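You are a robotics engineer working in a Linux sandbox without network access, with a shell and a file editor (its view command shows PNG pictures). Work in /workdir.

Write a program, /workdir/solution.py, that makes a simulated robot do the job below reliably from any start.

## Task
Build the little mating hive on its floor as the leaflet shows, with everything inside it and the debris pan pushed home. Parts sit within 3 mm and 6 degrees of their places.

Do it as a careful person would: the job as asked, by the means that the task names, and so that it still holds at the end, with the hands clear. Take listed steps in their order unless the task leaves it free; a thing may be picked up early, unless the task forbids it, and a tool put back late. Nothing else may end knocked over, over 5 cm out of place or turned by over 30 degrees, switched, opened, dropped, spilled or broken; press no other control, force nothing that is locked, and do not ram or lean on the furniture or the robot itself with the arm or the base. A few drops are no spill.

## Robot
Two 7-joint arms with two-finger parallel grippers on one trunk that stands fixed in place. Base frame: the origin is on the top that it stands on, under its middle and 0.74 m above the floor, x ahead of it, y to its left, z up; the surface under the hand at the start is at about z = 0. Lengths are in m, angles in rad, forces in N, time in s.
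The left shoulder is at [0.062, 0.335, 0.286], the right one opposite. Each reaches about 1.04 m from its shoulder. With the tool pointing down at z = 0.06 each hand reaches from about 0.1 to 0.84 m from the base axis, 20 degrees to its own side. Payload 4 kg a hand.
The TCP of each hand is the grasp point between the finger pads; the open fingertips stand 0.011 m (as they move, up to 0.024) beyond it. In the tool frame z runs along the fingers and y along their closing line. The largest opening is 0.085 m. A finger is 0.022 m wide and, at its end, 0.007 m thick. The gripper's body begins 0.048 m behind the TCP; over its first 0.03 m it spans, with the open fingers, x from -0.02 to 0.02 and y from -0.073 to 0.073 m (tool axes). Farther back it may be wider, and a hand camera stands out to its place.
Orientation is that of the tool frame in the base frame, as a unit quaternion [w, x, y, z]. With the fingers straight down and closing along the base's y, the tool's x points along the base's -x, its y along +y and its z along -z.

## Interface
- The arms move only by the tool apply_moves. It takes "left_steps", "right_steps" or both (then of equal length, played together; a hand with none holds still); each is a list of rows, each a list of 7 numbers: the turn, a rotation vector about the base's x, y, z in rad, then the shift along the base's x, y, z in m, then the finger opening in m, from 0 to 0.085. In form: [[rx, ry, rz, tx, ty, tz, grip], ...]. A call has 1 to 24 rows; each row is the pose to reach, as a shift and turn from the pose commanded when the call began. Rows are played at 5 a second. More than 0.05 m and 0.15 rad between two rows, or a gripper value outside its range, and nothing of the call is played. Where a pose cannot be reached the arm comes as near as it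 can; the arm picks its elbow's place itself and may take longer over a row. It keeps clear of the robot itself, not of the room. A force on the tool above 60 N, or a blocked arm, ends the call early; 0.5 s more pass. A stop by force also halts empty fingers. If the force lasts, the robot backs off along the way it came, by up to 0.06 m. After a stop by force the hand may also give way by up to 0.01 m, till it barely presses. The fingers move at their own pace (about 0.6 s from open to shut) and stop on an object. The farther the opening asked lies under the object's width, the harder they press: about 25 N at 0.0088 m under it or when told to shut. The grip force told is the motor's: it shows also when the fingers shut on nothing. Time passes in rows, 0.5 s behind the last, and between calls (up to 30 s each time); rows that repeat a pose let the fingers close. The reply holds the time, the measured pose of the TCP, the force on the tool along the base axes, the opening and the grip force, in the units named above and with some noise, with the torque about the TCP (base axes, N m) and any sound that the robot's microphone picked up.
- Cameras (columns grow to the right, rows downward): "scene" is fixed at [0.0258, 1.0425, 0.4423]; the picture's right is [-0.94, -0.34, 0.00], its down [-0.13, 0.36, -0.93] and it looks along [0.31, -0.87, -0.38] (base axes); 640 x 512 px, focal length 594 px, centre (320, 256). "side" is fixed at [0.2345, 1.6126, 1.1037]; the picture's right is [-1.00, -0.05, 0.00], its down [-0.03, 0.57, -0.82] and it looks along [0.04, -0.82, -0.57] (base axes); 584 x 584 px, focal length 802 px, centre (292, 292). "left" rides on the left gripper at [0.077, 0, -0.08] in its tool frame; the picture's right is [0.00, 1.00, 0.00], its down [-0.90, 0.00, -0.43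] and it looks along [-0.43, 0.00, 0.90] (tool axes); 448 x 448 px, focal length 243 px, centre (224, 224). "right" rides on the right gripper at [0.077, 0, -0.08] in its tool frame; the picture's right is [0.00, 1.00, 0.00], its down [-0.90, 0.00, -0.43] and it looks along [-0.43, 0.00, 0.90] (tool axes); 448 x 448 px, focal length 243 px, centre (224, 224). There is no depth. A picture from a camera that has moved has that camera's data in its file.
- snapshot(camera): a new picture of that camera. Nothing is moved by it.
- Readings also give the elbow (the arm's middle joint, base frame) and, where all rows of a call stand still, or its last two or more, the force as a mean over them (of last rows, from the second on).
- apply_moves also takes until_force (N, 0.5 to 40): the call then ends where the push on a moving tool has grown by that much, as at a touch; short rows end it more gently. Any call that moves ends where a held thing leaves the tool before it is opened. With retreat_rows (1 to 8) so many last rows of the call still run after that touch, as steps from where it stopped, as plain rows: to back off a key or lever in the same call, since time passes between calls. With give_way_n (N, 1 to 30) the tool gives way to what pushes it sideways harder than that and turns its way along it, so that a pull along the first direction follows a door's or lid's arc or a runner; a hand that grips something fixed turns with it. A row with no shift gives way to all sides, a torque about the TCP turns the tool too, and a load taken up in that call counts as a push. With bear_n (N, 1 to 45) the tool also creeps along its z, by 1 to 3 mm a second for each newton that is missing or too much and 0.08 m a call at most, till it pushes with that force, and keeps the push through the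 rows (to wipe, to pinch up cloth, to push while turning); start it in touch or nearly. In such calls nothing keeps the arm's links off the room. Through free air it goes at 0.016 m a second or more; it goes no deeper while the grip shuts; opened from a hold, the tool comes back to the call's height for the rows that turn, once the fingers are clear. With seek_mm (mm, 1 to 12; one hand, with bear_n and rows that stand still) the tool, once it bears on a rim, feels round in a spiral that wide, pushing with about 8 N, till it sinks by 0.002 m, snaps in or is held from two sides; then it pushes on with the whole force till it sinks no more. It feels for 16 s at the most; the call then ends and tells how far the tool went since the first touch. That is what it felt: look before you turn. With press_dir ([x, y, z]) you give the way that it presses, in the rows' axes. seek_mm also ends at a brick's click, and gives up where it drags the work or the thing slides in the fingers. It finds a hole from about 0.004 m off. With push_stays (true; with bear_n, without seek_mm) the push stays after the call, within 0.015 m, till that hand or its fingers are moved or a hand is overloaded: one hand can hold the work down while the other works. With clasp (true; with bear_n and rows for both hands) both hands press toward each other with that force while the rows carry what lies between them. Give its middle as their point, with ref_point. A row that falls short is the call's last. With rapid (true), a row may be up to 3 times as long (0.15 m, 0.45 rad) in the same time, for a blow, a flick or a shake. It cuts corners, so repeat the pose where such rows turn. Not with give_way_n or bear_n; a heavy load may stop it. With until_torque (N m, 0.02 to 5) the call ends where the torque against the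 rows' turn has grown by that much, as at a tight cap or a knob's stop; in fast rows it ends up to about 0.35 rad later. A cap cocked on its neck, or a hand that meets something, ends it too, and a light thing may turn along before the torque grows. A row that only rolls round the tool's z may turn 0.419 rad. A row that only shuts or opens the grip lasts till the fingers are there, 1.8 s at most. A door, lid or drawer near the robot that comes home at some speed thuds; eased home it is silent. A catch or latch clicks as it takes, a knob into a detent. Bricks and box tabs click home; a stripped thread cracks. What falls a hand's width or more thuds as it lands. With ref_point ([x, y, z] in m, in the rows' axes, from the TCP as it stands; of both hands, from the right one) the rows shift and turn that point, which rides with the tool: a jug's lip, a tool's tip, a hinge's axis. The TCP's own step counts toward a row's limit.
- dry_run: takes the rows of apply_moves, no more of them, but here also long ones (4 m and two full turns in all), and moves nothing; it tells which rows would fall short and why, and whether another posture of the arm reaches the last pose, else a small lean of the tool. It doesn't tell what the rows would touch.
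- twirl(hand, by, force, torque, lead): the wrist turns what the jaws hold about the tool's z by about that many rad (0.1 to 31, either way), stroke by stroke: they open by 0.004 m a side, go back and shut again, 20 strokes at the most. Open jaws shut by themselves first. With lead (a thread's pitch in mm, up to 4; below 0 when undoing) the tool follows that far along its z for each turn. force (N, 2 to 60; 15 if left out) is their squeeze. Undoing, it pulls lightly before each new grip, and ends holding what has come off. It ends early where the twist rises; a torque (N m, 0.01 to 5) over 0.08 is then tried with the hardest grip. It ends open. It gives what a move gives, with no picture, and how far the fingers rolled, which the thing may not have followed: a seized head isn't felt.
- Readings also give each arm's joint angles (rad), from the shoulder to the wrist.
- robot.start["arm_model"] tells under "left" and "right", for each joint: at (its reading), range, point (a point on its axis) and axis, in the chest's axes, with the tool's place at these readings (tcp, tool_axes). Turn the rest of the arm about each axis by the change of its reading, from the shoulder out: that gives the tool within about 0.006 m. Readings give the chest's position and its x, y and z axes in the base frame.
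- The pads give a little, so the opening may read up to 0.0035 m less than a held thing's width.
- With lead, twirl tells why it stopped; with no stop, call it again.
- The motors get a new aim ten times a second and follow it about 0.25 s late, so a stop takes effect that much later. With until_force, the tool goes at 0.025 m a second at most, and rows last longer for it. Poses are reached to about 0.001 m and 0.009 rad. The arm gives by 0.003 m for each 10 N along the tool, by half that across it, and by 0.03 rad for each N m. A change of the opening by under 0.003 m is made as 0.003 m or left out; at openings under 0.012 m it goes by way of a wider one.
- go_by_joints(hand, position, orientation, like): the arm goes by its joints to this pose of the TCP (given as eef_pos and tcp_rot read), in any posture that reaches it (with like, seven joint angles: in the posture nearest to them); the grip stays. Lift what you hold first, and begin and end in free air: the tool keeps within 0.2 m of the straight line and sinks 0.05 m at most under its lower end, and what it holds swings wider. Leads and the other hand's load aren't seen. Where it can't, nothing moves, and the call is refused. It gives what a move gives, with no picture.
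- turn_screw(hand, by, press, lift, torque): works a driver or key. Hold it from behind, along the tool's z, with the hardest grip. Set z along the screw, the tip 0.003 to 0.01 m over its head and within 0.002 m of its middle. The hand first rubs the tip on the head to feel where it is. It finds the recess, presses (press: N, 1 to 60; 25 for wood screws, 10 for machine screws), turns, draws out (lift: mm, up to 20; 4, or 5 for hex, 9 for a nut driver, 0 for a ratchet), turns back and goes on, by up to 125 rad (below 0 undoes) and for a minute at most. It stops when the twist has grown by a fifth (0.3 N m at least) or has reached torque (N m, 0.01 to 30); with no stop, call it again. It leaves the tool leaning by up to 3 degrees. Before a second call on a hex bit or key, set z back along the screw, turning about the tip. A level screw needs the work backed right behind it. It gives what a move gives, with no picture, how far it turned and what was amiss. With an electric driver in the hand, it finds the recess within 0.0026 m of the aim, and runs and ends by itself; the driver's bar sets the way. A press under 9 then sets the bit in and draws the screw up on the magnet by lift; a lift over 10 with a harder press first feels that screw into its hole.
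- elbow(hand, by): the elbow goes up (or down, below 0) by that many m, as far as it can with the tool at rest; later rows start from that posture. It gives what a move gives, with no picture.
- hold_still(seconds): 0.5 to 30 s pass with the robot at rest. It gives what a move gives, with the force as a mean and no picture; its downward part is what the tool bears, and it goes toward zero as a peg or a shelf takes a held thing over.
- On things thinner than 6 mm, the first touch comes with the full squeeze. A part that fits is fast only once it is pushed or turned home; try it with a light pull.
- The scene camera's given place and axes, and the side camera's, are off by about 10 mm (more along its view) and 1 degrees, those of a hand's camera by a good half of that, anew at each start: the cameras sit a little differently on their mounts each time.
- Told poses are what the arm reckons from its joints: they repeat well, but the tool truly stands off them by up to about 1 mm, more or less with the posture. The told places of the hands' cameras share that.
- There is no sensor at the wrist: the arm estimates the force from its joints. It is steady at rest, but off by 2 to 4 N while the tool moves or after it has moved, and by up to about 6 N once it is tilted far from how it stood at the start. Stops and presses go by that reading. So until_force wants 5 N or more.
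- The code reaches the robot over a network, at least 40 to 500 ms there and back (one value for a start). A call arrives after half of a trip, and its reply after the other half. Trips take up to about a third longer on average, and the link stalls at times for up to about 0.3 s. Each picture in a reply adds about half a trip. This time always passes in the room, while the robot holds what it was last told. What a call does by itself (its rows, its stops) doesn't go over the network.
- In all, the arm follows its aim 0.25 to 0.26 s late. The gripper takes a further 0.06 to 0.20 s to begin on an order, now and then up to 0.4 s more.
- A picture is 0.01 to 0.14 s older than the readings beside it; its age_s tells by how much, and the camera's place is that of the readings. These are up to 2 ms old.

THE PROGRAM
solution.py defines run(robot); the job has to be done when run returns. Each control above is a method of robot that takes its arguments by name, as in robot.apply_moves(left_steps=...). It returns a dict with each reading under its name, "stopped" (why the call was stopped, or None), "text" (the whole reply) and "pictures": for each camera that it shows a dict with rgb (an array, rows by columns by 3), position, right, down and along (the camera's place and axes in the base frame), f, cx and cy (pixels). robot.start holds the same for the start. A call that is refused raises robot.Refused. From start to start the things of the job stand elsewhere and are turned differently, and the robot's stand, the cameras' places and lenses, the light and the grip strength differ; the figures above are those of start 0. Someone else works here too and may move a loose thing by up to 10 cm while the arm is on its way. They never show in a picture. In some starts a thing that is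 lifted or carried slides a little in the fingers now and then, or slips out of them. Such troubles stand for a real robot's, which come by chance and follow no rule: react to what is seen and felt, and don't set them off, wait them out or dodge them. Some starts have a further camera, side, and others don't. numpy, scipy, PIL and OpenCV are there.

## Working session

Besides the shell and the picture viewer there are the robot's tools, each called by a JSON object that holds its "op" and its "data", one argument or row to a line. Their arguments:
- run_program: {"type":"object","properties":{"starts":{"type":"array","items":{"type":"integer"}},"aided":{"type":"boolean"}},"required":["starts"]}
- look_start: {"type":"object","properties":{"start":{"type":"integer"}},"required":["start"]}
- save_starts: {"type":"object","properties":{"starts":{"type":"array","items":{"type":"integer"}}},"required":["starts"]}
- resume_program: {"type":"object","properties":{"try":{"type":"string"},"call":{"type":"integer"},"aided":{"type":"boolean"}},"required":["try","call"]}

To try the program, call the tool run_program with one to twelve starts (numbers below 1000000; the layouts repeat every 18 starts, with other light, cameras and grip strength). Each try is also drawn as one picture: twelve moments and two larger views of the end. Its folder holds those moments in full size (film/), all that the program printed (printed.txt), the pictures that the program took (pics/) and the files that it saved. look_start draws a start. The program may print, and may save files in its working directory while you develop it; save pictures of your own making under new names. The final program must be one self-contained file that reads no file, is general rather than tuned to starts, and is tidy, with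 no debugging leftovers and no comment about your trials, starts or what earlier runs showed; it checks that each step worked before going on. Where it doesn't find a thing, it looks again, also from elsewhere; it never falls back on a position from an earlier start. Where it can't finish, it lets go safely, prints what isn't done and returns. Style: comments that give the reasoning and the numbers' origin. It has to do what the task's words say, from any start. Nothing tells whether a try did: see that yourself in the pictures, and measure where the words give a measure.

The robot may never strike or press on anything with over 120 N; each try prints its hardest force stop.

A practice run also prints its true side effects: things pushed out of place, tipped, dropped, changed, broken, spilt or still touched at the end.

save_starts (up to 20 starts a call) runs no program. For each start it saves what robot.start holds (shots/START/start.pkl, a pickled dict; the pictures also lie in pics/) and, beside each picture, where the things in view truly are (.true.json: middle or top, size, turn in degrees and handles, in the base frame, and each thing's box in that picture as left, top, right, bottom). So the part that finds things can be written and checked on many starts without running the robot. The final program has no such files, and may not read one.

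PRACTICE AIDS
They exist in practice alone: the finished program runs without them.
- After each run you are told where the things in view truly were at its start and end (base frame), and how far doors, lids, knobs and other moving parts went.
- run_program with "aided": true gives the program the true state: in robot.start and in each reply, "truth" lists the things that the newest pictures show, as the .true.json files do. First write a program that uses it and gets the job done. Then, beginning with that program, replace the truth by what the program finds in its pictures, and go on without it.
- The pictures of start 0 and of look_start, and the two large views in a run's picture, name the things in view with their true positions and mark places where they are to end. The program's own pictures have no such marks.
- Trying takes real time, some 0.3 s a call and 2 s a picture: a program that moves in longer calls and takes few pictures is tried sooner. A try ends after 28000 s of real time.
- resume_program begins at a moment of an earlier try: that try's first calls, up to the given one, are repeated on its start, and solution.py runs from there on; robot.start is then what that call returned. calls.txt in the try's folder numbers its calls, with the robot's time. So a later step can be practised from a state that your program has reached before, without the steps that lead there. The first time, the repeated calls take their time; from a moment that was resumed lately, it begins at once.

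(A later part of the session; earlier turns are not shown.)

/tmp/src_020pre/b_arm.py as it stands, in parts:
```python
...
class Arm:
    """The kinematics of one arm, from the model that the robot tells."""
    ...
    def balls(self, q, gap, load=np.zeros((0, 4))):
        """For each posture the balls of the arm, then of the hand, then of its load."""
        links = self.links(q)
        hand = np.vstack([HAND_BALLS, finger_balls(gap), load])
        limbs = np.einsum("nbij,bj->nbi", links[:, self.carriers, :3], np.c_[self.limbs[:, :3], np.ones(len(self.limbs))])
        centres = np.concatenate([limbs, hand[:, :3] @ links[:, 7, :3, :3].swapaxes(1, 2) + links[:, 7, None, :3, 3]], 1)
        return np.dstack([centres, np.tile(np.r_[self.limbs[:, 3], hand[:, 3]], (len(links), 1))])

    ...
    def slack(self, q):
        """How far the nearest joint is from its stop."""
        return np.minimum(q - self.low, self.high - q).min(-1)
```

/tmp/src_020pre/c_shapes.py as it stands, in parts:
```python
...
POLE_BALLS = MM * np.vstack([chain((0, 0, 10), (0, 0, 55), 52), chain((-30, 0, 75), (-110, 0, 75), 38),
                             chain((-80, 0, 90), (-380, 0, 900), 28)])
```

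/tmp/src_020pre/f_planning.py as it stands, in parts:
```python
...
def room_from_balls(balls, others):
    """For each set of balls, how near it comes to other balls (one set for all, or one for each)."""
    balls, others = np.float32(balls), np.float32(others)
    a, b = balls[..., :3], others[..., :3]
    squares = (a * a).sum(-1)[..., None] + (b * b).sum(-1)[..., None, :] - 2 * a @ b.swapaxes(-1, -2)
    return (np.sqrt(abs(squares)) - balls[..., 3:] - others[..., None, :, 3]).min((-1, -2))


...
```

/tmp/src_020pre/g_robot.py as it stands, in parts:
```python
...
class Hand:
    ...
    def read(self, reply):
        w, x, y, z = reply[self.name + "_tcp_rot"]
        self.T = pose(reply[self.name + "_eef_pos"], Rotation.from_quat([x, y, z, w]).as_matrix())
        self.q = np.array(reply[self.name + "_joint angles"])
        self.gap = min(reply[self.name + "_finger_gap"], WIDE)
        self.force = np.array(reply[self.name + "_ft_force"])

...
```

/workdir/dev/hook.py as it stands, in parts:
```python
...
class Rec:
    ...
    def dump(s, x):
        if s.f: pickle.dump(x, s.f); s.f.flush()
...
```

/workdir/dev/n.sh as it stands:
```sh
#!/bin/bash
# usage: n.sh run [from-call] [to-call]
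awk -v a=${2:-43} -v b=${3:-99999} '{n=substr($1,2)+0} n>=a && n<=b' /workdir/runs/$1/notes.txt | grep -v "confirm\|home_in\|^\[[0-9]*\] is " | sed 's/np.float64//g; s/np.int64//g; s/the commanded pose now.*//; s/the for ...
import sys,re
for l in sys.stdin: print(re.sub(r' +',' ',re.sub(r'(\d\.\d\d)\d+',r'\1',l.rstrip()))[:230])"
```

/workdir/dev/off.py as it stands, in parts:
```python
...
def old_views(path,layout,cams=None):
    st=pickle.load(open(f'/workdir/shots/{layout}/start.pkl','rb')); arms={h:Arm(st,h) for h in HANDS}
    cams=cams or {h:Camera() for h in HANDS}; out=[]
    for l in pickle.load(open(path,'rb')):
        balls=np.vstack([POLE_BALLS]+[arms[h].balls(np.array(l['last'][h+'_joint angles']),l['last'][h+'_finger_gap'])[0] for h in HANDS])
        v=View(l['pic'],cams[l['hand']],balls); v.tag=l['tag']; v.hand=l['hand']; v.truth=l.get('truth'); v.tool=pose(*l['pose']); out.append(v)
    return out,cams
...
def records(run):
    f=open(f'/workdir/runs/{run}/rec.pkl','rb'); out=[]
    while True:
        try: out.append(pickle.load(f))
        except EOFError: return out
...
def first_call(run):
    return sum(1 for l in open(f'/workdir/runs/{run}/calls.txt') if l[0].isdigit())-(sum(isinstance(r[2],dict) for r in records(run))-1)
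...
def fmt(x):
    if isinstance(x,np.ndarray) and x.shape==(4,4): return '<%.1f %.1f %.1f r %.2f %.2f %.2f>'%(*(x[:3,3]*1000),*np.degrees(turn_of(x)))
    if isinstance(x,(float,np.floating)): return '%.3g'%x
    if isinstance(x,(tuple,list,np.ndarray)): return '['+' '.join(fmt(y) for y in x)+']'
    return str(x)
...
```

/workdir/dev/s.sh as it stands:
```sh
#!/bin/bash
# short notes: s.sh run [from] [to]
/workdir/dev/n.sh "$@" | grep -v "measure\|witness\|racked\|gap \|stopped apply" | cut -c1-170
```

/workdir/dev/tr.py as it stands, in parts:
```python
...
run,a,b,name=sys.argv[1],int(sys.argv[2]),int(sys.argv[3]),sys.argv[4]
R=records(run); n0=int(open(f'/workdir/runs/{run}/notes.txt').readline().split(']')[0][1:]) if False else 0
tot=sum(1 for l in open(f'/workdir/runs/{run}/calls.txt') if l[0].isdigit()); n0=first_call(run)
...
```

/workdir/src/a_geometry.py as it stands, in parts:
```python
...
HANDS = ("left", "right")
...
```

{"op": "run_program", "data": {
  "starts": [1,0,5,6,9,13],
  "aided": true
}}

```text
start 1: the program ran to its end; ended at 1479 s after 429 calls; force stops 0; side effects: none; picture: runs/020_start1/film.png
truly, at the start (base frame, m): hive floor middle [0.243, 0.09, 0.067], turned 87.0 degrees; debris pan middle [0.448, 0.322, 0.014], turned -95.0 degrees; notched side wall middle [0.264, 0.388, 0.058], turned -94.0 degrees; notched side wall middle [0.308, 0.385, 0.058], turned -94.0 degrees; entrance wall middle [0.176, 0.394, 0.058], turned -94.0 degrees; end wall middle [0.22, 0.391, 0.058], turned -94.0 degrees; wax frame middle [0.231, -0.194, 0.051], turned -97.0 degrees; wax frame middle [0.237, -0.148, 0.051], turned -97.0 degrees; wax frame middle [0.243, -0.103, 0.051], turned -97.0 degrees; queen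 excluder middle [0.226, -0.24, 0.057], turned -97.0 degrees; feeder middle [0.404, -0.157, 0.04], turned -4.0 degrees; bee candy middle [0.026, -0.139, 0.017], turned 146.0 degrees; crown board middle [0.417, 0.634, 0.011], turned 85.0 degrees; queen cell middle [0.395, 0.429, 0.022], turned 115.0 degrees; entrance block middle [0.205, 0.581, 0.012], turned -60.0 degrees; hive roof middle [0.53, -0.422, 0.029], turned -108.0 degrees
truly, at the end (base frame, m): hive floor middle [0.242, 0.09, 0.067], turned 87.0 degrees; debris pan middle [0.266, 0.106, 0.018], turned 87.0 degrees; notched side wall middle [0.264, 0.388, 0.058], turned -94.0 degrees; notched side wall middle [0.308, 0.385, 0.058], turned -94.0 degrees; entrance wall middle [0.176, 0.394, 0.058], turned -94.0 degrees; end wall middle [0.22, 0.391, 0.058], turned -94.0 degrees; wax frame middle [0.231, -0.194, 0.051], turned -97.0 degrees; wax frame middle [0.237, -0.148, 0.051], turned -97.0 degrees; wax frame middle [0.243, -0.103, 0.051], turned -97.0 degrees; queen excluder middle [0.226, -0.24, 0.057], turned -97.0 degrees; feeder middle [0.518, -0.142, 0.023], turned -167.0 degrees; bee candy middle [0.026, -0.139, 0.017], turned 146.0 degrees; crown board middle [0.417, 0.634, 0.011], turned 85.0 degrees; queen cell middle [0.395, 0.429, 0.022], turned 115.0 degrees; entrance block middle [0.205, 0.581, 0.012], turned -60.0 degrees; hive roof middle [0.53, -0.422, 0.029], turned -108.0 degrees
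FAILED not found: feeder

start 0: the program ran to its end; ended at 1345 s after 580 calls; force stops 0; side effects: none; picture: runs/020_start0/film.png
truly, at the start (base frame, m): hive floor middle [0.215, 0.003, 0.067], turned -96.0 degrees; debris pan middle [0.434, -0.05, 0.014], turned -172.0 degrees; notched side wall middle [0.294, 0.271, 0.058], turned -73.0 degrees; notched side wall middle [0.336, 0.284, 0.058], turned -73.0 degrees; entrance wall middle [0.209, 0.245, 0.058], turned -73.0 degrees; end wall middle [0.252, 0.258, 0.058], turned -73.0 degrees; wax frame middle [0.268, -0.276, 0.051], turned -95.0 degrees; wax frame middle [0.272, -0.23, 0.051], turned -95.0 degrees; wax frame middle [0.276, -0.184, 0.051], turned -95.0 degrees; queen excluder middle [0.264, -0.322, 0.057], turned -95.0 degrees; feeder middle [0.419, -0.348, 0.04], turned -87.0 degrees; bee candy middle [0.148, -0.403, 0.017], turned 115.0 degrees; crown board middle [0.516, 0.369, 0.011], turned -78.0 degrees; queen cell middle [0.207, 0.49, 0.022], turned -45.0 degrees; entrance block middle [0.387, 0.61, 0.012], turned -5.0 degrees; hive roof middle [0.454, -0.533, 0.029], turned -177.0 degrees
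truly, at the end (base frame, m): hive floor middle [0.383, 0.098, 0.067], turned 15.0 degrees; debris pan middle [0.405, 0.081, 0.018], turned 15.0 degrees; notched side wall middle [0.383, 0.159, 0.076], turned 15.0 degrees; notched side wall middle [0.414, 0.046, 0.076], turned 15.0 degrees; entrance wall middle [0.304, 0.077, 0.076], turned -75.0 degrees; end wall middle [0.494, 0.128, 0.076], turned 105.0 degrees; wax frame middle [0.268, -0.276, 0.051], turned -95.0 degrees; wax frame middle [0.272, -0.23, 0.051], turned -95.0 degrees; wax frame middle [0.276, -0.184, 0.051], turned -95.0 degrees; queen excluder middle [0.422, 0.109, 0.076], turned 15.0 degrees; feeder middle [0.454, 0.118, 0.066], turned 15.0 degrees; bee candy middle [0.451, 0.117, 0.047], turned 14.0 degrees; crown board middle [0.516, 0.369, 0.011], turned -78.0 degrees; queen cell middle [0.207, 0.49, 0.022], turned -45.0 degrees; entrance block middle [0.292, 0.074, 0.038], turned -165.0 degrees; hive roof middle [0.454, -0.533, 0.029], turned -177.0 degrees
FAILED no hand can bring the frame to its place

start 5: the program ran to its end; ended at 1562 s after 810 calls; force stops 0; side effects: none; picture: runs/020_start5/film.png
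truly, at the start (base frame, m): hive floor middle [0.225, -0.116, 0.067], turned 96.0 degrees; debris pan middle [0.486, -0.08, 0.014], turned -86.0 degrees; notched side wall middle [0.224, 0.146, 0.058], turned -101.0 degrees; notched side wall middle [0.267, 0.138, 0.058], turned -101.0 degrees; entrance wall middle [0.137, 0.162, 0.058], turned -101.0 degrees; end wall middle [0.181, 0.154, 0.058], turned -101.0 degrees; wax frame middle [0.232, -0.373, 0.051], turned -90.0 degrees; wax frame middle [0.232, -0.327, 0.051], turned -90.0 degrees; wax frame middle [0.232, -0.281, 0.051], turned -90.0 degrees; queen excluder middle [0.232, -0.419, 0.057], turned -90.0 degrees; feeder middle [0.434, -0.397, 0.04], turned 77.0 degrees; bee candy middle [0.07, -0.205, 0.017], turned 161.0 degrees; crown board middle [0.532, 0.288, 0.011], turned -143.0 degrees; queen cell middle [0.187, 0.387, 0.022], turned 73.0 degrees; entrance block middle [0.22, 0.525, 0.012], turned 2.0 degrees; hive roof middle [0.447, -0.657, 0.029], turned -2.0 degrees
truly, at the end (base frame, m): hive floor middle [0.225, -0.116, 0.067], turned 96.0 degrees; debris pan middle [0.246, -0.096, 0.018], turned 96.0 degrees; notched side wall middle [0.281, -0.093, 0.076], turned 96.0 degrees; notched side wall middle [0.166, -0.105, 0.076], turned 96.0 degrees; entrance wall middle [0.233, -0.197, 0.076], turned 6.0 degrees; end wall middle [0.213, -0.002, 0.076], turned -174.0 degrees; wax frame middle [0.227, -0.132, 0.082], turned -84.0 degrees; wax frame middle [0.231, -0.165, 0.082], turned -84.0 degrees; wax frame middle [0.224, -0.099, 0.082], turned -84.0 degrees; queen excluder middle [0.221, -0.075, 0.076], turned -84.0 degrees; feeder middle [0.218, -0.041, 0.066], turned -85.0 degrees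; bee candy middle [0.218, -0.043, 0.047], turned 94.0 degrees; crown board middle [0.224, -0.1, 0.137], turned 96.0 degrees; queen cell middle [0.229, -0.149, 0.124], turned -137.0 degrees; entrance block middle [0.235, -0.209, 0.038], turned -84.0 degrees; hive roof middle [0.223, -0.099, 0.147], turned 96.0 degrees
DONE 15

start 6: the program ran to its end; ended at 408 s after 172 calls; force stops 0; side effects: none; picture: runs/020_start6/film.png
truly, at the start (base frame, m): hive floor middle [0.126, 0.176, 0.067], turned 171.0 degrees; debris pan middle [0.454, 0.246, 0.014], turned -19.0 degrees; notched side wall middle [0.293, 0.452, 0.058], turned -86.0 degrees; notched side wall middle [0.337, 0.455, 0.058], turned -86.0 degrees; entrance wall middle [0.205, 0.446, 0.058], turned -86.0 degrees; end wall middle [0.249, 0.449, 0.058], turned -86.0 degrees; wax frame middle [0.159, -0.077, 0.051], turned -91.0 degrees; wax frame middle [0.159, -0.031, 0.051], turned -91.0 degrees; wax frame middle [0.16, 0.015, 0.051], turned -91.0 degrees; queen excluder middle [0.158, -0.123, 0.057], turned -91.0 degrees; feeder middle [0.065, -0.205, 0.04], turned 83.0 degrees; bee candy middle [0.328, -0.125, 0.017], turned 13.0 degrees; crown board middle [0.345, 0.712, 0.011], turned 87.0 degrees; queen cell middle [0.521, 0.475, 0.022], turned -80.0 degrees; entrance block middle [0.088, 0.724, 0.012], turned 46.0 degrees; hive roof middle [0.437, -0.274, 0.029], turned 177.0 degrees
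truly, at the end (base frame, m): hive floor middle [0.466, 0.087, 0.067], turned 179.0 degrees; debris pan middle [0.45, 0.109, 0.018], turned 179.0 degrees; notched side wall middle [0.293, 0.452, 0.058], turned -86.0 degrees; notched side wall middle [0.337, 0.455, 0.058], turned -86.0 degrees; entrance wall middle [0.205, 0.446, 0.058], turned -86.0 degrees; end wall middle [0.249, 0.449, 0.058], turned -86.0 degrees; wax frame middle [0.159, -0.077, 0.051], turned -91.0 degrees; wax frame middle [0.159, -0.031, 0.051], turned -91.0 degrees; wax frame middle [0.16, 0.015, 0.051], turned -91.0 degrees; queen excluder middle [0.158, -0.123, 0.057], turned -91.0 degrees; feeder middle [0.065, -0.205, 0.04], turned 83.0 degrees; bee candy middle [0.328, -0.125, 0.017], turned 13.0 degrees; crown board middle [0.345, 0.712, 0.011], turned 87.0 degrees; queen cell middle [0.521, 0.475, 0.022], turned -80.0 degrees; entrance block middle [0.088, 0.724, 0.012], turned 46.0 degrees; hive roof middle [0.437, -0.274, 0.029], turned 177.0 degrees
FAILED the robot refused a move (it found no way there; nothing moved)

start 9: the program ran to its end; ended at 1704 s after 600 calls; force stops 0; side effects: none; picture: runs/020_start9/film.png
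truly, at the start (base frame, m): hive floor middle [0.213, 0.01, 0.067], turned 96.0 degrees; debris pan middle [0.403, -0.046, 0.014], turned -164.0 degrees; notched side wall middle [0.237, 0.291, 0.058], turned -92.0 degrees; notched side wall middle [0.281, 0.289, 0.058], turned -92.0 degrees; entrance wall middle [0.149, 0.294, 0.058], turned -92.0 degrees; end wall middle [0.193, 0.292, 0.058], turned -92.0 degrees; wax frame middle [0.236, -0.284, 0.051], turned -92.0 degrees; wax frame middle [0.238, -0.238, 0.051], turned -92.0 degrees; wax frame middle [0.239, -0.192, 0.051], turned -92.0 degrees; queen excluder middle [0.234, -0.33, 0.057], turned -92.0 degrees; feeder middle [0.433, -0.246, 0.04], turned -73.0 degrees; bee candy middle [0.377, -0.335, 0.017], turned -109.0 degrees; crown board middle [0.386, 0.548, 0.011], turned 142.0 degrees; queen cell middle [0.508, 0.377, 0.022], turned 67.0 degrees; entrance block middle [0.062, 0.43, 0.012], turned 21.0 degrees; hive roof middle [0.476, -0.514, 0.029], turned 137.0 degrees
truly, at the end (base frame, m): hive floor middle [0.213, 0.01, 0.067], turned 96.0 degrees; debris pan middle [0.233, 0.029, 0.018], turned 96.0 degrees; notched side wall middle [0.383, 0.432, 0.019], turned 37.0 degrees; notched side wall middle [0.281, 0.289, 0.058], turned -93.0 degrees; entrance wall middle [0.222, -0.071, 0.076], turned 7.0 degrees; end wall middle [0.2, 0.124, 0.076], turned 6.0 degrees; wax frame middle [0.236, -0.284, 0.051], turned -92.0 degrees; wax frame middle [0.238, -0.238, 0.051], turned -92.0 degrees; wax frame middle [0.239, -0.192, 0.051], turned -92.0 degrees; queen excluder middle [0.234, -0.33, 0.057], turned -92.0 degrees; feeder middle [0.204, 0.084, 0.066], turned -84.0 degrees; bee candy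 middle [0.205, 0.085, 0.047], turned 95.0 degrees; crown board middle [0.388, 0.55, 0.011], turned 142.0 degrees; queen cell middle [0.508, 0.377, 0.022], turned 67.0 degrees; entrance block middle [0.062, 0.43, 0.012], turned 21.0 degrees; hive roof middle [0.476, -0.514, 0.029], turned 137.0 degrees
FAILED no hand can bring the side wall to its place

start 13: the program ran to its end; ended at 1178 s after 534 calls; force stops 0; side effects: none; picture: runs/020_start13/film.png
truly, at the start (base frame, m): hive floor middle [0.206, -0.236, 0.067], turned 90.0 degrees; debris pan middle [0.412, -0.239, 0.014], turned -88.0 degrees; notched side wall middle [0.2, 0.026, 0.058], turned -85.0 degrees; notched side wall middle [0.244, 0.03, 0.058], turned -85.0 degrees; entrance wall middle [0.113, 0.018, 0.058], turned -85.0 degrees; end wall middle [0.157, 0.022, 0.058], turned -85.0 degrees; wax frame middle [0.254, -0.491, 0.051], turned -92.0 degrees; wax frame middle [0.256, -0.445, 0.051], turned -92.0 degrees; wax frame middle [0.258, -0.399, 0.051], turned -92.0 degrees; queen excluder middle [0.252, -0.537, 0.057], turned -92.0 degrees; feeder middle [-0.002, -0.522, 0.04], turned -152.0 degrees; bee candy middle [0.183, -0.744, 0.017], turned 134.0 degrees; crown board middle [0.256, 0.287, 0.011], turned -94.0 degrees; queen cell middle [0.392, -0.094, 0.022], turned -116.0 degrees; entrance block middle [0.131, 0.236, 0.012], turned -29.0 degrees; hive roof middle [0.457, -0.718, 0.029], turned 49.0 degrees
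truly, at the end (base frame, m): hive floor middle [0.441, 0.024, 0.067], turned -180.0 degrees; debris pan middle [0.425, 0.046, 0.018], turned -180.0 degrees; notched side wall middle [0.424, 0.082, 0.076], turned -180.0 degrees; notched side wall middle [0.425, -0.034, 0.076], turned -179.0 degrees; entrance wall middle [0.522, 0.025, 0.076], turned -90.0 degrees; end wall middle [0.327, 0.023, 0.076], turned 90.0 degrees; wax frame middle [0.254, -0.491, 0.051], turned -92.0 degrees; wax frame middle [0.256, -0.445, 0.051], turned -92.0 degrees; wax frame middle [0.258, -0.399, 0.051], turned -92.0 degrees; queen excluder middle [0.401, 0.024, 0.076], turned -180.0 degrees; feeder middle [0.367, 0.023, 0.066], turned 179.0 degrees; bee candy middle [0.369, 0.023, 0.047], turned -3.0 degrees; crown board middle [0.256, 0.287, 0.011], turned -94.0 degrees; queen cell middle [0.392, -0.094, 0.022], turned -116.0 degrees; entrance block middle [0.535, 0.025, 0.038], turned 0.0 degrees; hive roof middle [0.457, -0.718, 0.029], turned 49.0 degrees
FAILED no hand can bring the entrance block to its place
```

```bash
cd /workdir; head -24 /tmp/mon.txt; pkill -f "seq 1 40"; for s in 1 0 5 6 9 13; do echo == $s; grep "TROUBLE\|CHECK \|REFUSED" runs/020_start$s/notes.txt | sed 's/np.float64//g' | cut -c1-150; tail -n 300 runs/020_start$s/notes.txt | grep CHECKPOINT | tail -1; done
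```

```text
11:24:15
Mem:            3984         348        3517          13         341        3636
0.98 1.31 1.15 2/128 6660
%CPU   RSS COMMAND; 0.5 28972 python3.13; 0.2 14084 process_api; 0.0  5032 bash;
11:27:15
Mem:            3984        2134        1703          13         369        1850
4.93 2.03 1.39 13/157 6724
%CPU   RSS COMMAND;24.8 419424 python3.13;18.0 381028 python3.13;12.6 380132 python3.13;
11:30:15
Mem:            3984        2082        1796          13         328        1901
3.27 2.56 1.72 2/156 6733
%CPU   RSS COMMAND;26.7 351872 python3.13;22.9 351844 python3.13;28.6 344436 python3.13;
11:33:15
Mem:            3984        2137        1757          13         313        1847
0.53 1.53 1.46 2/160 6745
%CPU   RSS COMMAND;16.1 374904 python3.13;19.1 373584 python3.13;17.6 351932 python3.13;
11:36:15
Mem:            3984        1899        1995          13         313        2085
0.68 1.15 1.32 3/155 6763
%CPU   RSS COMMAND;15.3 373584 python3.13;12.5 371912 python3.13;14.8 351424 python3.13;
11:39:15
Mem:            3984        1959        1972          13         276        2024
1.02 1.08 1.26 2/153 6771
%CPU   RSS COMMAND;20.7 395848 python3.13;13.7 377268 python3.13;12.6 371904 python3.13;
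== 1
[123] CHECK debris pan 0.813 0.157 [  0.7247   0.7247   0.551  586.    ]
[139] TROUBLE the right arm was stopped on its way (stopped (right hand): the held thing left the tool; the commanded pose is now the measured one)
[187] TROUBLE not found: feeder
[227] REFUSED go_by_joints it found no way there; nothing moved {'hand': 'left', 'position': [-0.07779652817225788, -0.14203565861044465, 0.5084045651
[230] TROUBLE not found: feeder
[271] TROUBLE not found: feeder
[308] TROUBLE not found: feeder
[335] REFUSED go_by_joints it found no way there; nothing moved {'hand': 'left', 'position': [-0.050595963828994894, -0.25293930906359474, 0.292707791
[341] REFUSED go_by_joints it found no way there; nothing moved {'hand': 'left', 'position': [-0.08053178543145512, -0.29114423287629376, 0.2875682070
[341] REFUSED go_by_joints it found no way there; nothing moved {'hand': 'left', 'position': [-0.0886195152543735, -0.2649982005810916, 0.283496212595
[341] REFUSED go_by_joints it found no way there; nothing moved {'hand': 'left', 'position': [-0.055734743787344304, 0.03488396958956618, 0.4989548576
[341] REFUSED go_by_joints it found no way there; nothing moved {'hand': 'left', 'position': [-0.08952931138433678, -0.2588538339203604, 0.28032255207
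[344] TROUBLE not found: feeder
[382] TROUBLE not found: feeder
[421] TROUBLE not found: feeder
== 0
[34] REFUSED go_by_joints it found no way there; nothing moved {'hand': 'left', 'position': [-0.055721394083121656, 0.034707886792725386, 0.4992355105
[79] TROUBLE the debris pan has moved
[160] CHECK debris pan 0.727 0.224 [  0.7052   0.7052   0.5383 494.    ]
[208] CHECK feeder 0.973 0.399 [   0.7848    0.7848    0.9205 1362.    ]
[212] REFUSED go_by_joints it found no way there; nothing moved {'hand': 'left', 'position': [0.15236275239485808, -0.4011896709601168, 0.097489785674
[212] TROUBLE the robot refused a move (it found no way there; nothing moved)
[212] REFUSED go_by_joints it found no way there; nothing moved {'hand': 'left', 'position': [0.15236275239485808, -0.4011896709601168, 0.097489785674
[212] TROUBLE the robot refused a move (it found no way there; nothing moved)
[238] TROUBLE the candy has to be taken afresh
[280] CHECK candy 7.18 1.38 [  0.4224   0.4488   0.4412 266.    ]
[328] CHECK end wall 1.56 0.4 [  0.9388   0.9388   0.968  370.    ]
[380] CHECK entrance wall 0.461 0.137 [  0.8277   0.8277   0.9937 458.    ]
[424] CHECK side wall 0.37 0.0441 [   0.7163    0.7507    0.4541 1096.    ]
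[474] CHECK side wall 0.898 0.224 [   0.8108    0.8108    0.884  1396.    ]
[523] CHECK excluder 0.121 0.157 [  0.9337   0.9337   0.9905 378.    ]
[541] REFUSED go_by_joints it found no way there; nothing moved {'hand': 'right', 'position': [0.03732462444022833, -0.13069060211869477, 0.2838345203
[573] CHECK entrance block 0.952 0.702 [  0.6532   0.6532   0.7524 338.    ]
[573] TROUBLE no hand can bring the frame to its place
[573] TROUBLE no hand can bring the frame to its place
[573] TROUBLE no hand can bring the frame to its place
[573] TROUBLE no hand can bring the frame to its place
[573] TROUBLE no hand can bring the frame to its place
[573] TROUBLE no hand can bring the frame to its place
[573] TROUBLE no hand can bring the frame to its place
[573] TROUBLE no hand can bring the frame to its place
[573] CHECKPOINT after entrance block cpu 221 wall 1995
== 5
[125] CHECK debris pan 0.508 0.216 [  0.6956   0.6956   0.5337 562.    ]
[173] CHECK feeder 0.687 0.605 [   0.6958    0.6958    0.6669 1350.    ]
[225] CHECK candy 2.11 0.921 [  0.8261   0.8261   0.6371 172.    ]
[275] CHECK end wall 0.881 0.247 [  0.8009   0.8009   0.8833 388.    ]
[323] CHECK entrance wall 0.196 0.442 [  0.8285   0.8285   0.9995 408.    ]
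[372] CHECK side wall 0.521 0.243 [   0.7496    0.7496    0.8963 1126.    ]
[373] REFUSED go_by_joints it found no way there; nothing moved {'hand': 'left', 'position': [-0.10526671974405705, -0.14574313673504063, 0.5056246414
[373] TROUBLE the robot refused a move (it found no way there; nothing moved)
[422] CHECK side wall 0.294 0.137 [   0.8002    0.8002    0.9574 1324.    ]
[471] CHECK excluder 0.767 0.441 [  0.9177   0.9177   0.9939 356.    ]
[518] CHECK entrance block 0.715 0.131 [  0.7043   0.7043   0.6204 294.    ]
[564] CHECK frame 1.25 0.21 [  0.8672   0.8672   0.9294 764.    ]
[613] CHECK frame 0.585 0.25 [  0.8481   0.8481   0.9927 308.    ]
[664] CHECK frame 1.44 0.32 [  0.8661   0.8661   0.8468 678.    ]
[705] CHECK crown board 1.12 0.295 [   0.8282    0.8282    0.8776 1608.    ]
[750] CHECK queen cell 0.311 0.728 [  0.8878   0.8878   0.8594 412.    ]
[807] CHECK roof 1.36 0.154 [   0.7963    0.7963    0.9112 1702.    ]
[807] CHECKPOINT after roof cpu 280 wall 2397
== 6
[142] CHECK debris pan 0.791 0.115 [  0.605   0.605   0.636 564.   ]
[146] REFUSED go_by_joints it found no way there; nothing moved {'hand': 'left', 'position': [0.06472064692156662, -0.20512004016934843, 0.12449457854
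[146] TROUBLE the robot refused a move (it found no way there; nothing moved)
[149] REFUSED go_by_joints it found no way there; nothing moved {'hand': 'left', 'position': [0.06472068471575285, -0.20512007172801217, 0.12449457601
[149] TROUBLE the robot refused a move (it found no way there; nothing moved)
[149] REFUSED go_by_joints it found no way there; nothing moved {'hand': 'left', 'position': [0.06301636115685522, -0.2049316785226824, 0.124320361177
[149] TROUBLE the robot refused a move (it found no way there; nothing moved)
[152] REFUSED go_by_joints it found no way there; nothing moved {'hand': 'left', 'position': [0.06301630458063961, -0.20493164863809266, 0.12432036523
[152] TROUBLE the robot refused a move (it found no way there; nothing moved)
[154] REFUSED go_by_joints it found no way there; nothing moved {'hand': 'left', 'position': [0.06642393134178631, -0.20530746378026682, 0.12430844405
[154] TROUBLE the robot refused a move (it found no way there; nothing moved)
[157] REFUSED go_by_joints it found no way there; nothing moved {'hand': 'left', 'position': [0.06472064692156662, -0.20512004016934843, 0.12449457854
[157] TROUBLE the robot refused a move (it found no way there; nothing moved)
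[159] REFUSED go_by_joints it found no way there; nothing moved {'hand': 'left', 'position': [0.06472068471575285, -0.20512007172801217, 0.12449457601
[159] TROUBLE the robot refused a move (it found no way there; nothing moved)
[163] REFUSED go_by_joints it found no way there; nothing moved {'hand': 'left', 'position': [0.061385237930812575, -0.2047505364751206, 0.22379342059
[163] TROUBLE the robot refused a move (it found no way there; nothing moved)
[163] REFUSED go_by_joints it found no way there; nothing moved {'hand': 'left', 'position': [-0.05566326402372154, 0.034798331465229246, 0.4988945399
[142] CHECKPOINT after debris pan cpu 83 wall 564
== 9
[124] CHECK debris pan 0.701 0.31 [  0.7103   0.7103   0.5768 660.    ]
[147] TROUBLE the feeder slid in the jaws
[194] CHECK feeder 1.24 0.63 [   0.7729    0.7729    0.7658 1258.    ]
[209] REFUSED go_by_joints it found no way there; nothing moved {'hand': 'left', 'position': [0.12096578385593759, 0.017666420159715424, 0.13055437418
[227] CHECK candy 1.86 1.59 [  0.5912   0.8048   0.2346 144.    ]
[242] TROUBLE the end wall didn't come up
[304] CHECK end wall 1.06 0.346 [  0.7978   0.7978   0.8245 342.    ]
[354] CHECK entrance wall 0.33 0.41 [  0.8347   0.8347   0.9966 458.    ]
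[370] TROUBLE the right arm was stopped on its way (stopped (right hand): the held thing left the tool; the commanded pose is now the measured one)
[389] REFUSED go_by_joints it found no way there; nothing moved {'hand': 'right', 'position': [-0.006805619803789464, 0.14052553598046458, 0.314438109
[389] REFUSED go_by_joints it found no way there; nothing moved {'hand': 'right', 'position': [-0.01040196870360488, 0.13668840364767365, 0.3116417805
[419] TROUBLE not found: side wall
[434] REFUSED go_by_joints it found no way there; nothing moved {'hand': 'right', 'position': [-0.05402176643827217, 0.26732471807072467, 0.2859018559
[435] REFUSED go_by_joints it found no way there; nothing moved {'hand': 'right', 'position': [-0.06393072914348219, 0.28294034526515727, 0.2927074545
[435] REFUSED go_by_joints it found no way there; nothing moved {'hand': 'right', 'position': [-0.08039298626506985, 0.2994026024658056, 0.29270745466
[457] TROUBLE not found: side wall
[465] TROUBLE the side wall isn't where it was
[503] TROUBLE not found: side wall
[544] TROUBLE not found: side wall
[580] TROUBLE not found: side wall
[592] TROUBLE no hand can bring the side wall to its place
[354] CHECKPOINT after entrance wall cpu 134 wall 1267
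== 13
[147] CHECK debris pan 1.11 0.0211 [  0.6194   0.6194   0.6796 668.    ]
[189] CHECK feeder 1.93 0.445 [   0.7252    0.7252    0.821  1464.    ]
[238] CHECK candy 2.43 2.61 [  0.7084   0.7084   0.8452 156.    ]
[285] CHECK end wall 0.632 0.196 [  0.8347   0.8347   0.8474 356.    ]
[334] CHECK entrance wall 0.822 0.227 [  0.8175   0.8175   0.9973 464.    ]
[383] CHECK side wall 0.781 0.441 [   0.6265    0.6265    0.6667 1054.    ]
[431] CHECK side wall 0.328 0.0254 [   0.6787    0.6912    0.4819 1134.    ]
[479] CHECK excluder 1.09 0.299 [  0.9206   0.9206   0.9723 738.    ]
[524] TROUBLE the entrance block isn't where it was let go
[532] TROUBLE no hand can bring the entrance block to its place
[532] TROUBLE no hand can bring the entrance block to its place
[532] TROUBLE no hand can bring the entrance block to its place
[532] TROUBLE no hand can bring the entrance block to its place
[532] TROUBLE no hand can bring the entrance block to its place
[532] TROUBLE no hand can bring the entrance block to its place
[532] TROUBLE no hand can bring the entrance block to its place
[479] CHECKPOINT after excluder cpu 180 wall 1659
```

View /workdir/runs/020_start5/film.png

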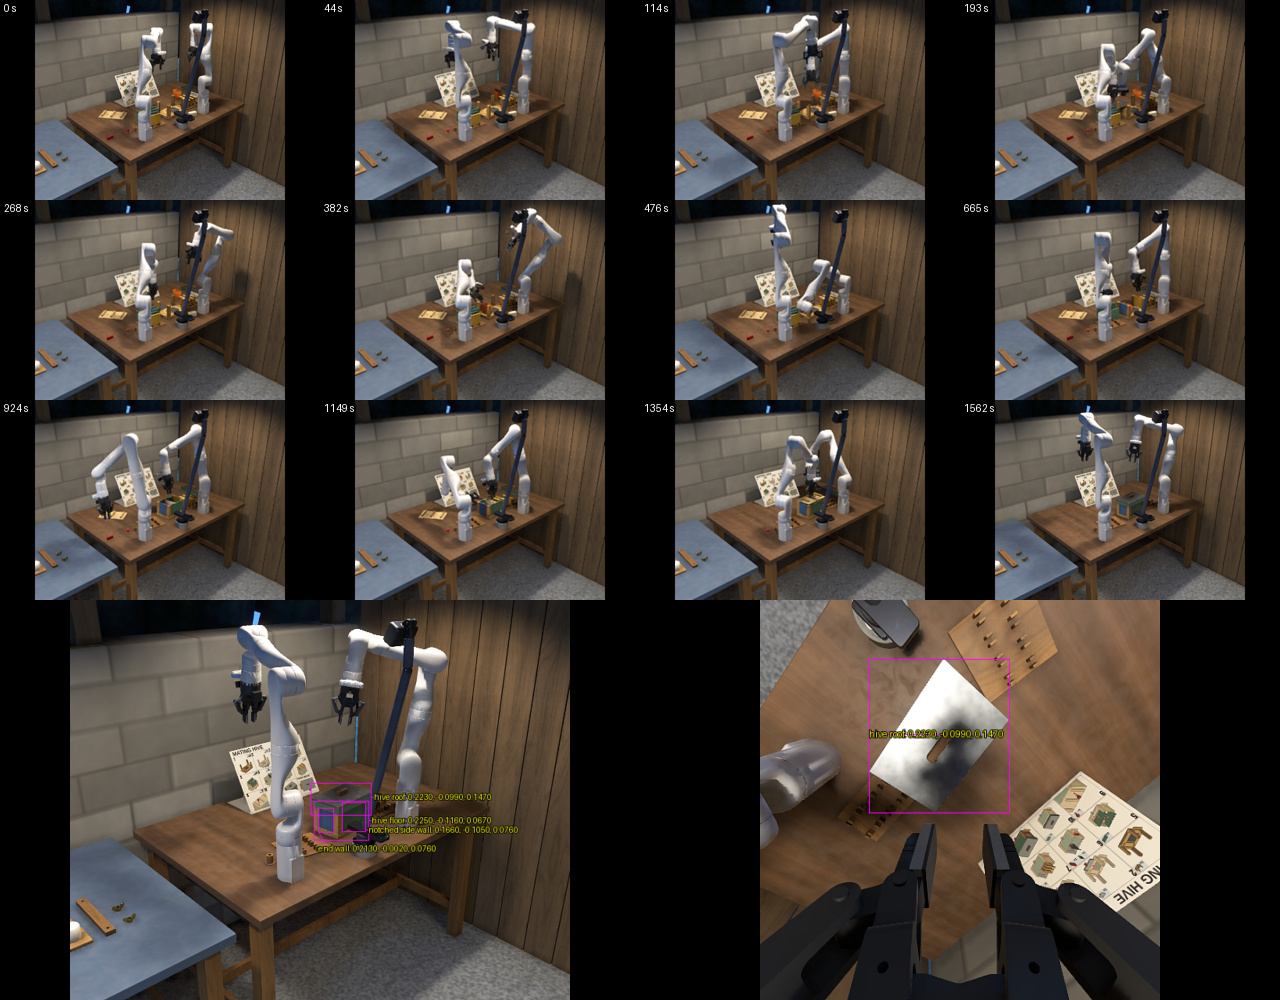

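```bash
cd /workdir && cat > dev/ev.py <<'E'
"""ev.py run from to name: per call: time, hand TCP, gap, truth of the named part"""
exec(open('/workdir/dev/off.py').read())
run,a,b,name,h=sys.argv[1],int(sys.argv[2]),int(sys.argv[3]),sys.argv[4],sys.argv[5]
R=records(run); n0=first_call(run)
for i,(n,kw,r) in enumerate(R):
    if a<=i+n0<=b:
        o='%d %s'%(i+n0,n[:8])
        if h+'_eef_pos' in r: o+=' t %.1f tcp %s gap %.1f grip %.0f F %s'%(r['time_s'],fmt(np.array(r[h+'_eef_pos'])*1000),r[h+'_finger_gap']*1000,r[h+'_grasp_force'],fmt(r[h+'_ft_force']))
        for t in r.get('truth',[]):
            if name in t['name']: o+=' | %s yaw %s tilt %s'%(fmt(np.array(t['centre'])*1000),t['yaw'],t['tilt'])
        if r.get('stopped'): o+=' STOP '+r['stopped'][:60]
        if 'sound' in r.get('text','').lower() or 'thud' in r.get('text',''): o+=' SOUND '+[l for l in r['text'].split('\n') if 'ound' in l or 'thud' in l][0][:80]
        print(o)
E
python3 dev/ev.py 020_start1 132 143 feeder right; dev/s.sh 020_start9 125 372 | grep TAKE; python3 dev/ev.py 020_start9 134 147 feeder right | cut -c1-170; python3 dev/ev.py 020_start9 238 243 "end wall" right;python3 dev/ev.py 020_start9 363 374 "side wall" right
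```

```text
132 apply_mo t 331.6 tcp [403 -155 74.1] gap 69.3 grip 0 F [1.6 1.2 0.9] | [404 -157 40] yaw -4.0 tilt 0
133 apply_mo t 333.2 tcp [403 -155 75.1] gap 45.3 grip 25 F [0.9 1.7 2.9] | [403 -157 40] yaw -4.0 tilt 0
134 apply_mo t 334.8 tcp [403 -155 110] gap 45.3 grip 25 F [0.1 2.9 -2.4] | [403 -157 75] yaw -4.0 tilt 0
135 apply_mo t 336.6 tcp [402 -155 225] gap 45.3 grip 24 F [-0.6 1.4 -1.8] | [403 -157 190] yaw -4.0 tilt 0
136 hold_sti t 337.7 tcp [402 -155 224] gap 45.3 grip 25 F [-1.1 1.2 -1.5] | [403 -157 189] yaw -4.0 tilt 0
137 snapshot | [403 -157 189] yaw -4.0 tilt 0
138 go_by_jo t 340.6 tcp [402 -155 224] gap 45.3 grip 25 F [-1.2 1.2 -1.5] | [403 -157 189] yaw -4.0 tilt 0
139 go_by_jo t 343.6 tcp [402 -130 226] gap 35.1 grip 0 F [1 2.2 0] | [507 -145 29] yaw -160.0 tilt 98 STOP stopped (right hand): the held thing left the tool; the comm SOUND heard: thud
140 apply_mo t 345.2 tcp [402 -131 226] gap 57.3 grip 0 F [0.9 1.8 0.3] | [518 -142 23] yaw -167.0 tilt 90
141 apply_mo t 346.6 tcp [403 -131 257] gap 57.3 grip 0 F [-0.1 0 -0.1] | [518 -142 23] yaw -167.0 tilt 90
142 apply_mo t 347.9 tcp [402 -130 307] gap 57.3 grip 0 F [0.1 1.3 0.4] | [518 -142 23] yaw -167.0 tilt 90
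143 go_by_jo t 351.2 tcp [401 -150 159] gap 57.3 grip 0 F [-0.1 1.2 1.8] | [518 -142 23] yaw -167.0 tilt 90
[147] TAKE feeder right lean 0 [ 0. 0. 74.24] [-1. -0. -0.] open 69 cost 0.71
[194] TAKE candy right lean 0 [ 0. 0. 47.92] [-1. -0. -0.] open 56 cost 0.63
[227] TAKE end wall right lean 0 [ 0. 0. 98.99] [0. 1. 0.] open 32 cost 1.56
[253] TAKE end wall right lean 0 [ 0. 0. 107.99] [0. 1. 0.] open 32 cost 2.01
[304] TAKE entrance wall right lean 12 [25.66 0. 98.81] [-0. -1. -0.] open 32 cost 3.1
[354] TAKE side wall right lean 0 [ 0. 0. 94.99] [0. 1. 0.] open 32 cost 0.19
134 apply_mo t 364.7 tcp [432 -247 74.7] gap 44.8 grip 34 F [0.9 0.8 0.1] | [433 -247 40] yaw -73.0 tilt 0
135 apply_mo t 366.7 tcp [433 -247 110] gap 44.8 grip 34 F [1.4 1.4 -0.8] | [433 -247 57] yaw -73.0 tilt 0
136 apply_mo t 368.9 tcp [432 -247 225] gap 44.8 grip 34 F [2 0.8 -1.7] | [432 -247 171] yaw -73.0 tilt 0
137 hold_sti t 370.4 tcp [432 -247 224] gap 44.8 grip 34 F [1.9 0.7 -1.7] | [432 -247 171] yaw -73.0 tilt 0
138 snapshot | [432 -247 171] yaw -73.0 tilt 0
139 go_by_jo t 374.1 tcp [434 -247 253] gap 44.8 grip 34 F [0.9 1.3 -0.9] | [433 -247 200] yaw -73.0 tilt 1
140 hold_sti t 375.6 tcp [434 -247 253] gap 44.8 grip 34 F [1 1.3 -0.9] | [432 -247 199] yaw -73.0 tilt 1
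141 snapshot | [432 -247 199] yaw -73.0 tilt 1
142 apply_mo t 377.6 tcp [433 -247 253] gap 44.8 grip 34 F [0.8 1.4 -0.8] | [432 -247 199] yaw -73.0 tilt 1
143 apply_mo t 384.7 tcp [433 -247 98.4] gap 44.8 grip 34 F [1 1.4 -1.1] | [432 -247 45] yaw -73.0 tilt 1
144 apply_mo t 386.9 tcp [433 -247 94.2] gap 44.8 grip 34 F [0.3 1.1 3.5] | [433 -247 41] yaw -73.0 tilt 1
145 apply_mo t 388.6 tcp [433 -247 93] gap 57.2 grip 0 F [0.7 0.9 0] | [433 -247 40] yaw -73.0 tilt 0
146 apply_mo t 390.3 tcp [433 -247 123] gap 57.2 grip 0 F [0.7 0 -0.8] | [433 -247 40] yaw -73.0 tilt 0
147 apply_mo t 391.9 tcp [433 -247 174] gap 57.2 grip 0 F [1.3 1.2 0.1] | [433 -247 40] yaw -73.0 tilt 0
238 hold_sti t 619.7 tcp [191 293 147] gap 31.6 grip 0 F [1.8 2.4 0.1] | [193 292 58] yaw -92.0 tilt 0
239 snapshot | [193 292 58] yaw -92.0 tilt 0
240 apply_mo t 623.3 tcp [191 291 107] gap 31.6 grip 0 F [1.1 1.6 -0.7] | [193 292 58] yaw -92.0 tilt 0
241 apply_mo t 625.1 tcp [191 291 107] gap 8.1 grip 39 F [1.8 1.7 -0.7] | [192 292 58] yaw -93.0 tilt 0
242 apply_mo t 627.2 tcp [191 291 142] gap 0.0 grip 31 F [1.7 0.3 -0.8] | [194 291 58] yaw -93.0 tilt 2 STOP stopped in row 5 (right hand): the held thing left the tool;
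243 apply_mo t 629.0 tcp [191 291 142] gap 20.0 grip 0 F [1.6 0.2 -0.7] | [192 291 58] yaw -93.0 tilt 0
363 snapshot | [237 291 58] yaw -92.0 tilt 0 | [281 289 58] yaw -92.0 tilt 0
364 apply_mo t 900.4 tcp [236 291 104] gap 31.6 grip 0 F [0.5 1.8 0] | [237 291 58] yaw -92.0 tilt 0 | [281 289 58] yaw -92.0 tilt 0
365 apply_mo t 902.3 tcp [236 291 104] gap 8.1 grip 39 F [0.9 1.7 0.1] | [236 291 58] yaw -92.0 tilt 0 | [281 289 58] yaw -92.0 tilt 0
366 apply_mo t 904.2 tcp [236 291 139] gap 8.1 grip 39 F [0.5 1.1 -1.9] | [236 291 93] yaw -93.0 tilt 0 | [281 289 58] yaw -92.0 tilt 0
367 apply_mo t 906.4 tcp [235 291 253] gap 8.1 grip 39 F [0.3 1.8 -1.4] | [236 290 207] yaw -93.0 tilt 0 | [281 289 58] yaw -92.0 tilt 0
368 hold_sti t 907.8 tcp [236 291 253] gap 8.1 grip 39 F [-0.2 1.6 -1.2] | [236 290 208] yaw -93.0 tilt 0 | [281 289 58] yaw -92.0 tilt 0
369 snapshot | [236 290 208] yaw -93.0 tilt 0 | [281 289 58] yaw -92.0 tilt 0
370 go_by_jo t 911.1 tcp [234 284 257] gap 0.0 grip 32 F [0.2 1.1 0] | [281 440 99] yaw 46.0 tilt 112 | [281 289 58] yaw -92.0 tilt 0 STOP stopped (right hand): the held thing left the tool; the comm SOUND heard: thud
371 apply_mo t 912.9 tcp [233 284 257] gap 20.0 grip 0 F [0.3 1.2 0] | [383 432 19] yaw 37.0 tilt 90 | [281 289 58] yaw -93.0 tilt 0 SOUND heard: thud
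372 apply_mo t 914.6 tcp [234 284 287] gap 20.0 grip 0 F [0.2 1.4 -1] | [383 432 19] yaw 37.0 tilt 90 | [281 289 58] yaw -93.0 tilt 0
373 apply_mo t 916.1 tcp [234 285 336] gap 20.0 grip 0 F [-0.7 1.1 -0.6] | [383 432 19] yaw 37.0 tilt 90 | [281 289 58] yaw -93.0 tilt 0
374 go_by_jo t 921.1 tcp [157 175 552] gap 20.0 grip 0 F [0.9 1 -0.4] | [383 432 19] yaw 37.0 tilt 90 | [281 289 58] yaw -93.0 tilt 0
```

```bash
cd /workdir && cat > dev/ref.py <<'E'
"""geometry of refused and accepted go_by_joints"""
exec(open('/workdir/dev/off.py').read())
import re
rows=[]
for run in sorted(os.listdir('/workdir/runs')):
    if not os.path.exists(f'/workdir/runs/{run}/notes.txt') or int(run[:3])<int(sys.argv[1]): continue
    R=records(run); st=R[0][2]; arms={h:Arm(st,h) for h in HANDS}; n0=first_call(run)
    def state(i):
        while 'left_joint angles' not in R[i][2]: i-=1
        return R[i][2]
    def geo(h,q,s):
        o=HANDS[h=='left']; a=arms[h]; g=min(.085,s[h+'_finger_gap']); Q=np.linspace(s[h+'_joint angles'],q,12); B=a.balls(Q,g); O=arms[o].balls(np.array(s[o+'_joint angles']),min(.085,s[o+'_finger_gap']))[0]
        c=a.carriers; col=(c==0).sum(); nl=len(c)
        f=lambda x:(x[-1]*1000,x.min()*1000)
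        return np.array([*f(room_from_balls(B[:,col:nl],POLE_BALLS)),*f(room_from_balls(B[:,nl:],POLE_BALLS)),*f(room_from_balls(B[:,col:nl],O)),*f(room_from_balls(B[:,nl:],O)),*f(room_from_balls(B[:,(c<=3).sum():],B[:,:(c<=1).sum()])),a.slack(np.array(q))*100,abs(Q[-1]-Q[0]).max()*100])
    for l in open(f'/workdir/runs/{run}/notes.txt'):
        if 'REFUSED go_by' in l:
            n=int(l[1:l.index(']')]); kw=eval(l[l.index('{'):]); s=state(n-n0)
            rows.append((0,run,n,kw['hand'],geo(kw['hand'],kw['like'],s),kw['like'],kw['position'],s))
    for i,(n,kw,r) in enumerate(R):
        if n=='go_by_joints' and isinstance(r,dict): rows.append((1,run,i+n0,kw['hand'],geo(kw['hand'],kw['like'],state(i-1)),kw['like'],kw['position'],state(i-1)))
pickle.dump(rows,open('/tmp/ref.pkl','wb'))
print('limb-pole(end,min) hand-pole limb-other hand-other self slack dq')
for r in rows:
    if r[0]==0: print(r[1][4:],r[2],r[3][0],r[4].round().astype(int),np.round(r[5],1),(np.array(r[6])*100).round())
A=np.array([r[4] for r in rows if r[0]]); print(len(A)); print(np.sort(A,0)[[0,1,2,4,8,16]].round().astype(int))
E
python3 dev/ref.py 20
```

```text
limb-pole(end,min) hand-pole limb-other hand-other self slack dq
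start0 34 l [168 167  91  91 311 136 252 157 222 200  34 201] [ 1.9 -0.1 -0.   1.3 -0.   1.7 -0.8] [-6.  3. 50.]
start0 212 l [213 213 313 302  32  32  12  12 248 241  24  53] [ 1.4  1.3 -0.   0.3 -0.2  1.5 -1.8] [ 15. -40.  10.]
start0 212 l [213 213 313 302  32  32  12  12 248 241  24  53] [ 1.4  1.3 -0.   0.3 -0.2  1.5 -1.8] [ 15. -40.  10.]
start0 541 r [ 72  72 103 103 156  54 104  17 103 103  35  94] [ 1.9  0.3 -0.1  1.8  0.2  1.7 -1.8] [  4. -13.  28.]
start1 227 l [165 139 132 132 211 116 144  42 237 223  34  56] [ 1.9  0.3  0.   0.9  0.   1.7 -0.9] [ -8. -14.  51.]
start1 335 l [ 47  47 135 135 164 101  46  31 221 192  95 330] [ 2.1  0.5  0.   1.4  0.7  1.1 -1. ] [ -5. -25.  29.]
start1 341 l [ 45  45 172 134 165 147  65  42 228 208  82  56] [ 2.   0.7 -0.1  1.2  0.7  1.2 -2.1] [ -8. -29.  29.]
start1 341 l [ 44  44 136 133 171 153  78  47 217 208  99  23] [ 2.1  0.5  0.   1.5  0.6  0.9 -1.7] [ -9. -26.  28.]
start1 341 l [168  93 108 105 426 154 346  47 222 208  34 104] [ 1.9 -0.1 -0.   1.3 -0.   1.7 -0.8] [-6.  3. 50.]
start1 341 l [ 39  39 128 128 173 154  86  47 216 208  99  37] [ 2.1  0.5  0.   1.5  0.7  0.8 -1.9] [ -9. -26.  28.]
start5 373 l [145 145 121 121 345 131 244  62 238 216  34  62] [ 1.9  0.3  0.   0.9  0.   1.7 -0.5] [-11. -15.  51.]
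start6 146 l [219 219 125 123  25  25   6   6 219 202 105  39] [ 1.6  0.7  0.   1.4 -0.   1.  -1.4] [  6. -21.  12.]
start6 149 l [219 180 125  82  25  25   6   6 219 212 105  24] [ 1.6  0.7 -0.   1.4 -0.   1.   1.7] [  6. -21.  12.]
start6 149 l [174 174 123  82  33  33   9   9 218 212 106  17] [ 1.7  0.7 -0.   1.5  0.2  1.   1.4] [  6. -20.  12.]
start6 152 l [174 116 123  88  33  33   9   9 218 210 106  91] [ 1.7  0.7  0.   1.5  0.2  1.  -1.7] [  6. -20.  12.]
start6 154 l [230 116 126  88  28  28   6   6 220 210  98  41] [ 1.4  0.7  0.   1.4 -0.2  1.1 -1.2] [  7. -21.  12.]
start6 157 l [219 116 125  88  26  26   6   6 219 210 105  65] [ 1.6  0.7  0.   1.4 -0.   1.  -1.4] [  6. -21.  12.]
start6 159 l [219 116 125  88  26  26   6   6 219 210 105 249] [ 1.6  0.7 -0.   1.4 -0.   1.   1.7] [  6. -21.  12.]
start6 163 l [145 115 153  88  67  67   5   5 222 210  78 210] [1.8 0.6 0.  1.3 0.4 1.3 1.3] [  6. -20.  22.]
start6 163 l [168 115  91  79 248 157 194  84 222 210  34  61] [ 1.9 -0.1 -0.   1.3 -0.   1.7 -0.8] [-6.  3. 50.]
start9 209 l [ 77  77  27  27  63  63  83  69 186 186  33 163] [ 1.8  1.   0.   1.5  0.4  1.7 -2.2] [12.  2. 13.]
start9 389 r [112 112 113 113 166 103  89  41 211 185  88 104] [ 1.9  0.2  0.   1.6  0.4  1.  -0.7] [-1. 14. 31.]
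start9 389 r [104 104  98  98 176 103 100  42 209 185  83 116] [ 1.9  0.2  0.   1.7  0.4  1.  -1. ] [-1. 14. 31.]
start9 434 r [ 50  50 140 140 152 126  42  31 215 212 100  88] [ 2.   0.5 -0.   1.5  0.8  0.9 -1.4] [-5. 27. 29.]
start9 435 r [ 52  52 159 155 155 122  42  30 225 214  90  45] [ 2.   0.6  0.   1.3  0.7  1.1 -0.9] [-6. 28. 29.]
start9 435 r [ 45  45 182 157 163 117  59  32 231 214  80 134] [ 2.1  0.7  0.   1.1  0.6  1.2 -2. ] [-8. 30. 29.]
612
[[ 73  48  57  35  22  10  11  11  40  40  12   0]
 [ 93  73  59  57  24  18  15  12  41  40  12   0]
 [107  93  81  59  28  19  16  15  41  41  12   0]
 [115  95  88  80  33  22  22  16  44  41  15   0]
 [124 115 109  91  37  24  35  22  52  44  16   0]
 [165 126 134 114  47  31  43  28  95  52  22   3]]
```

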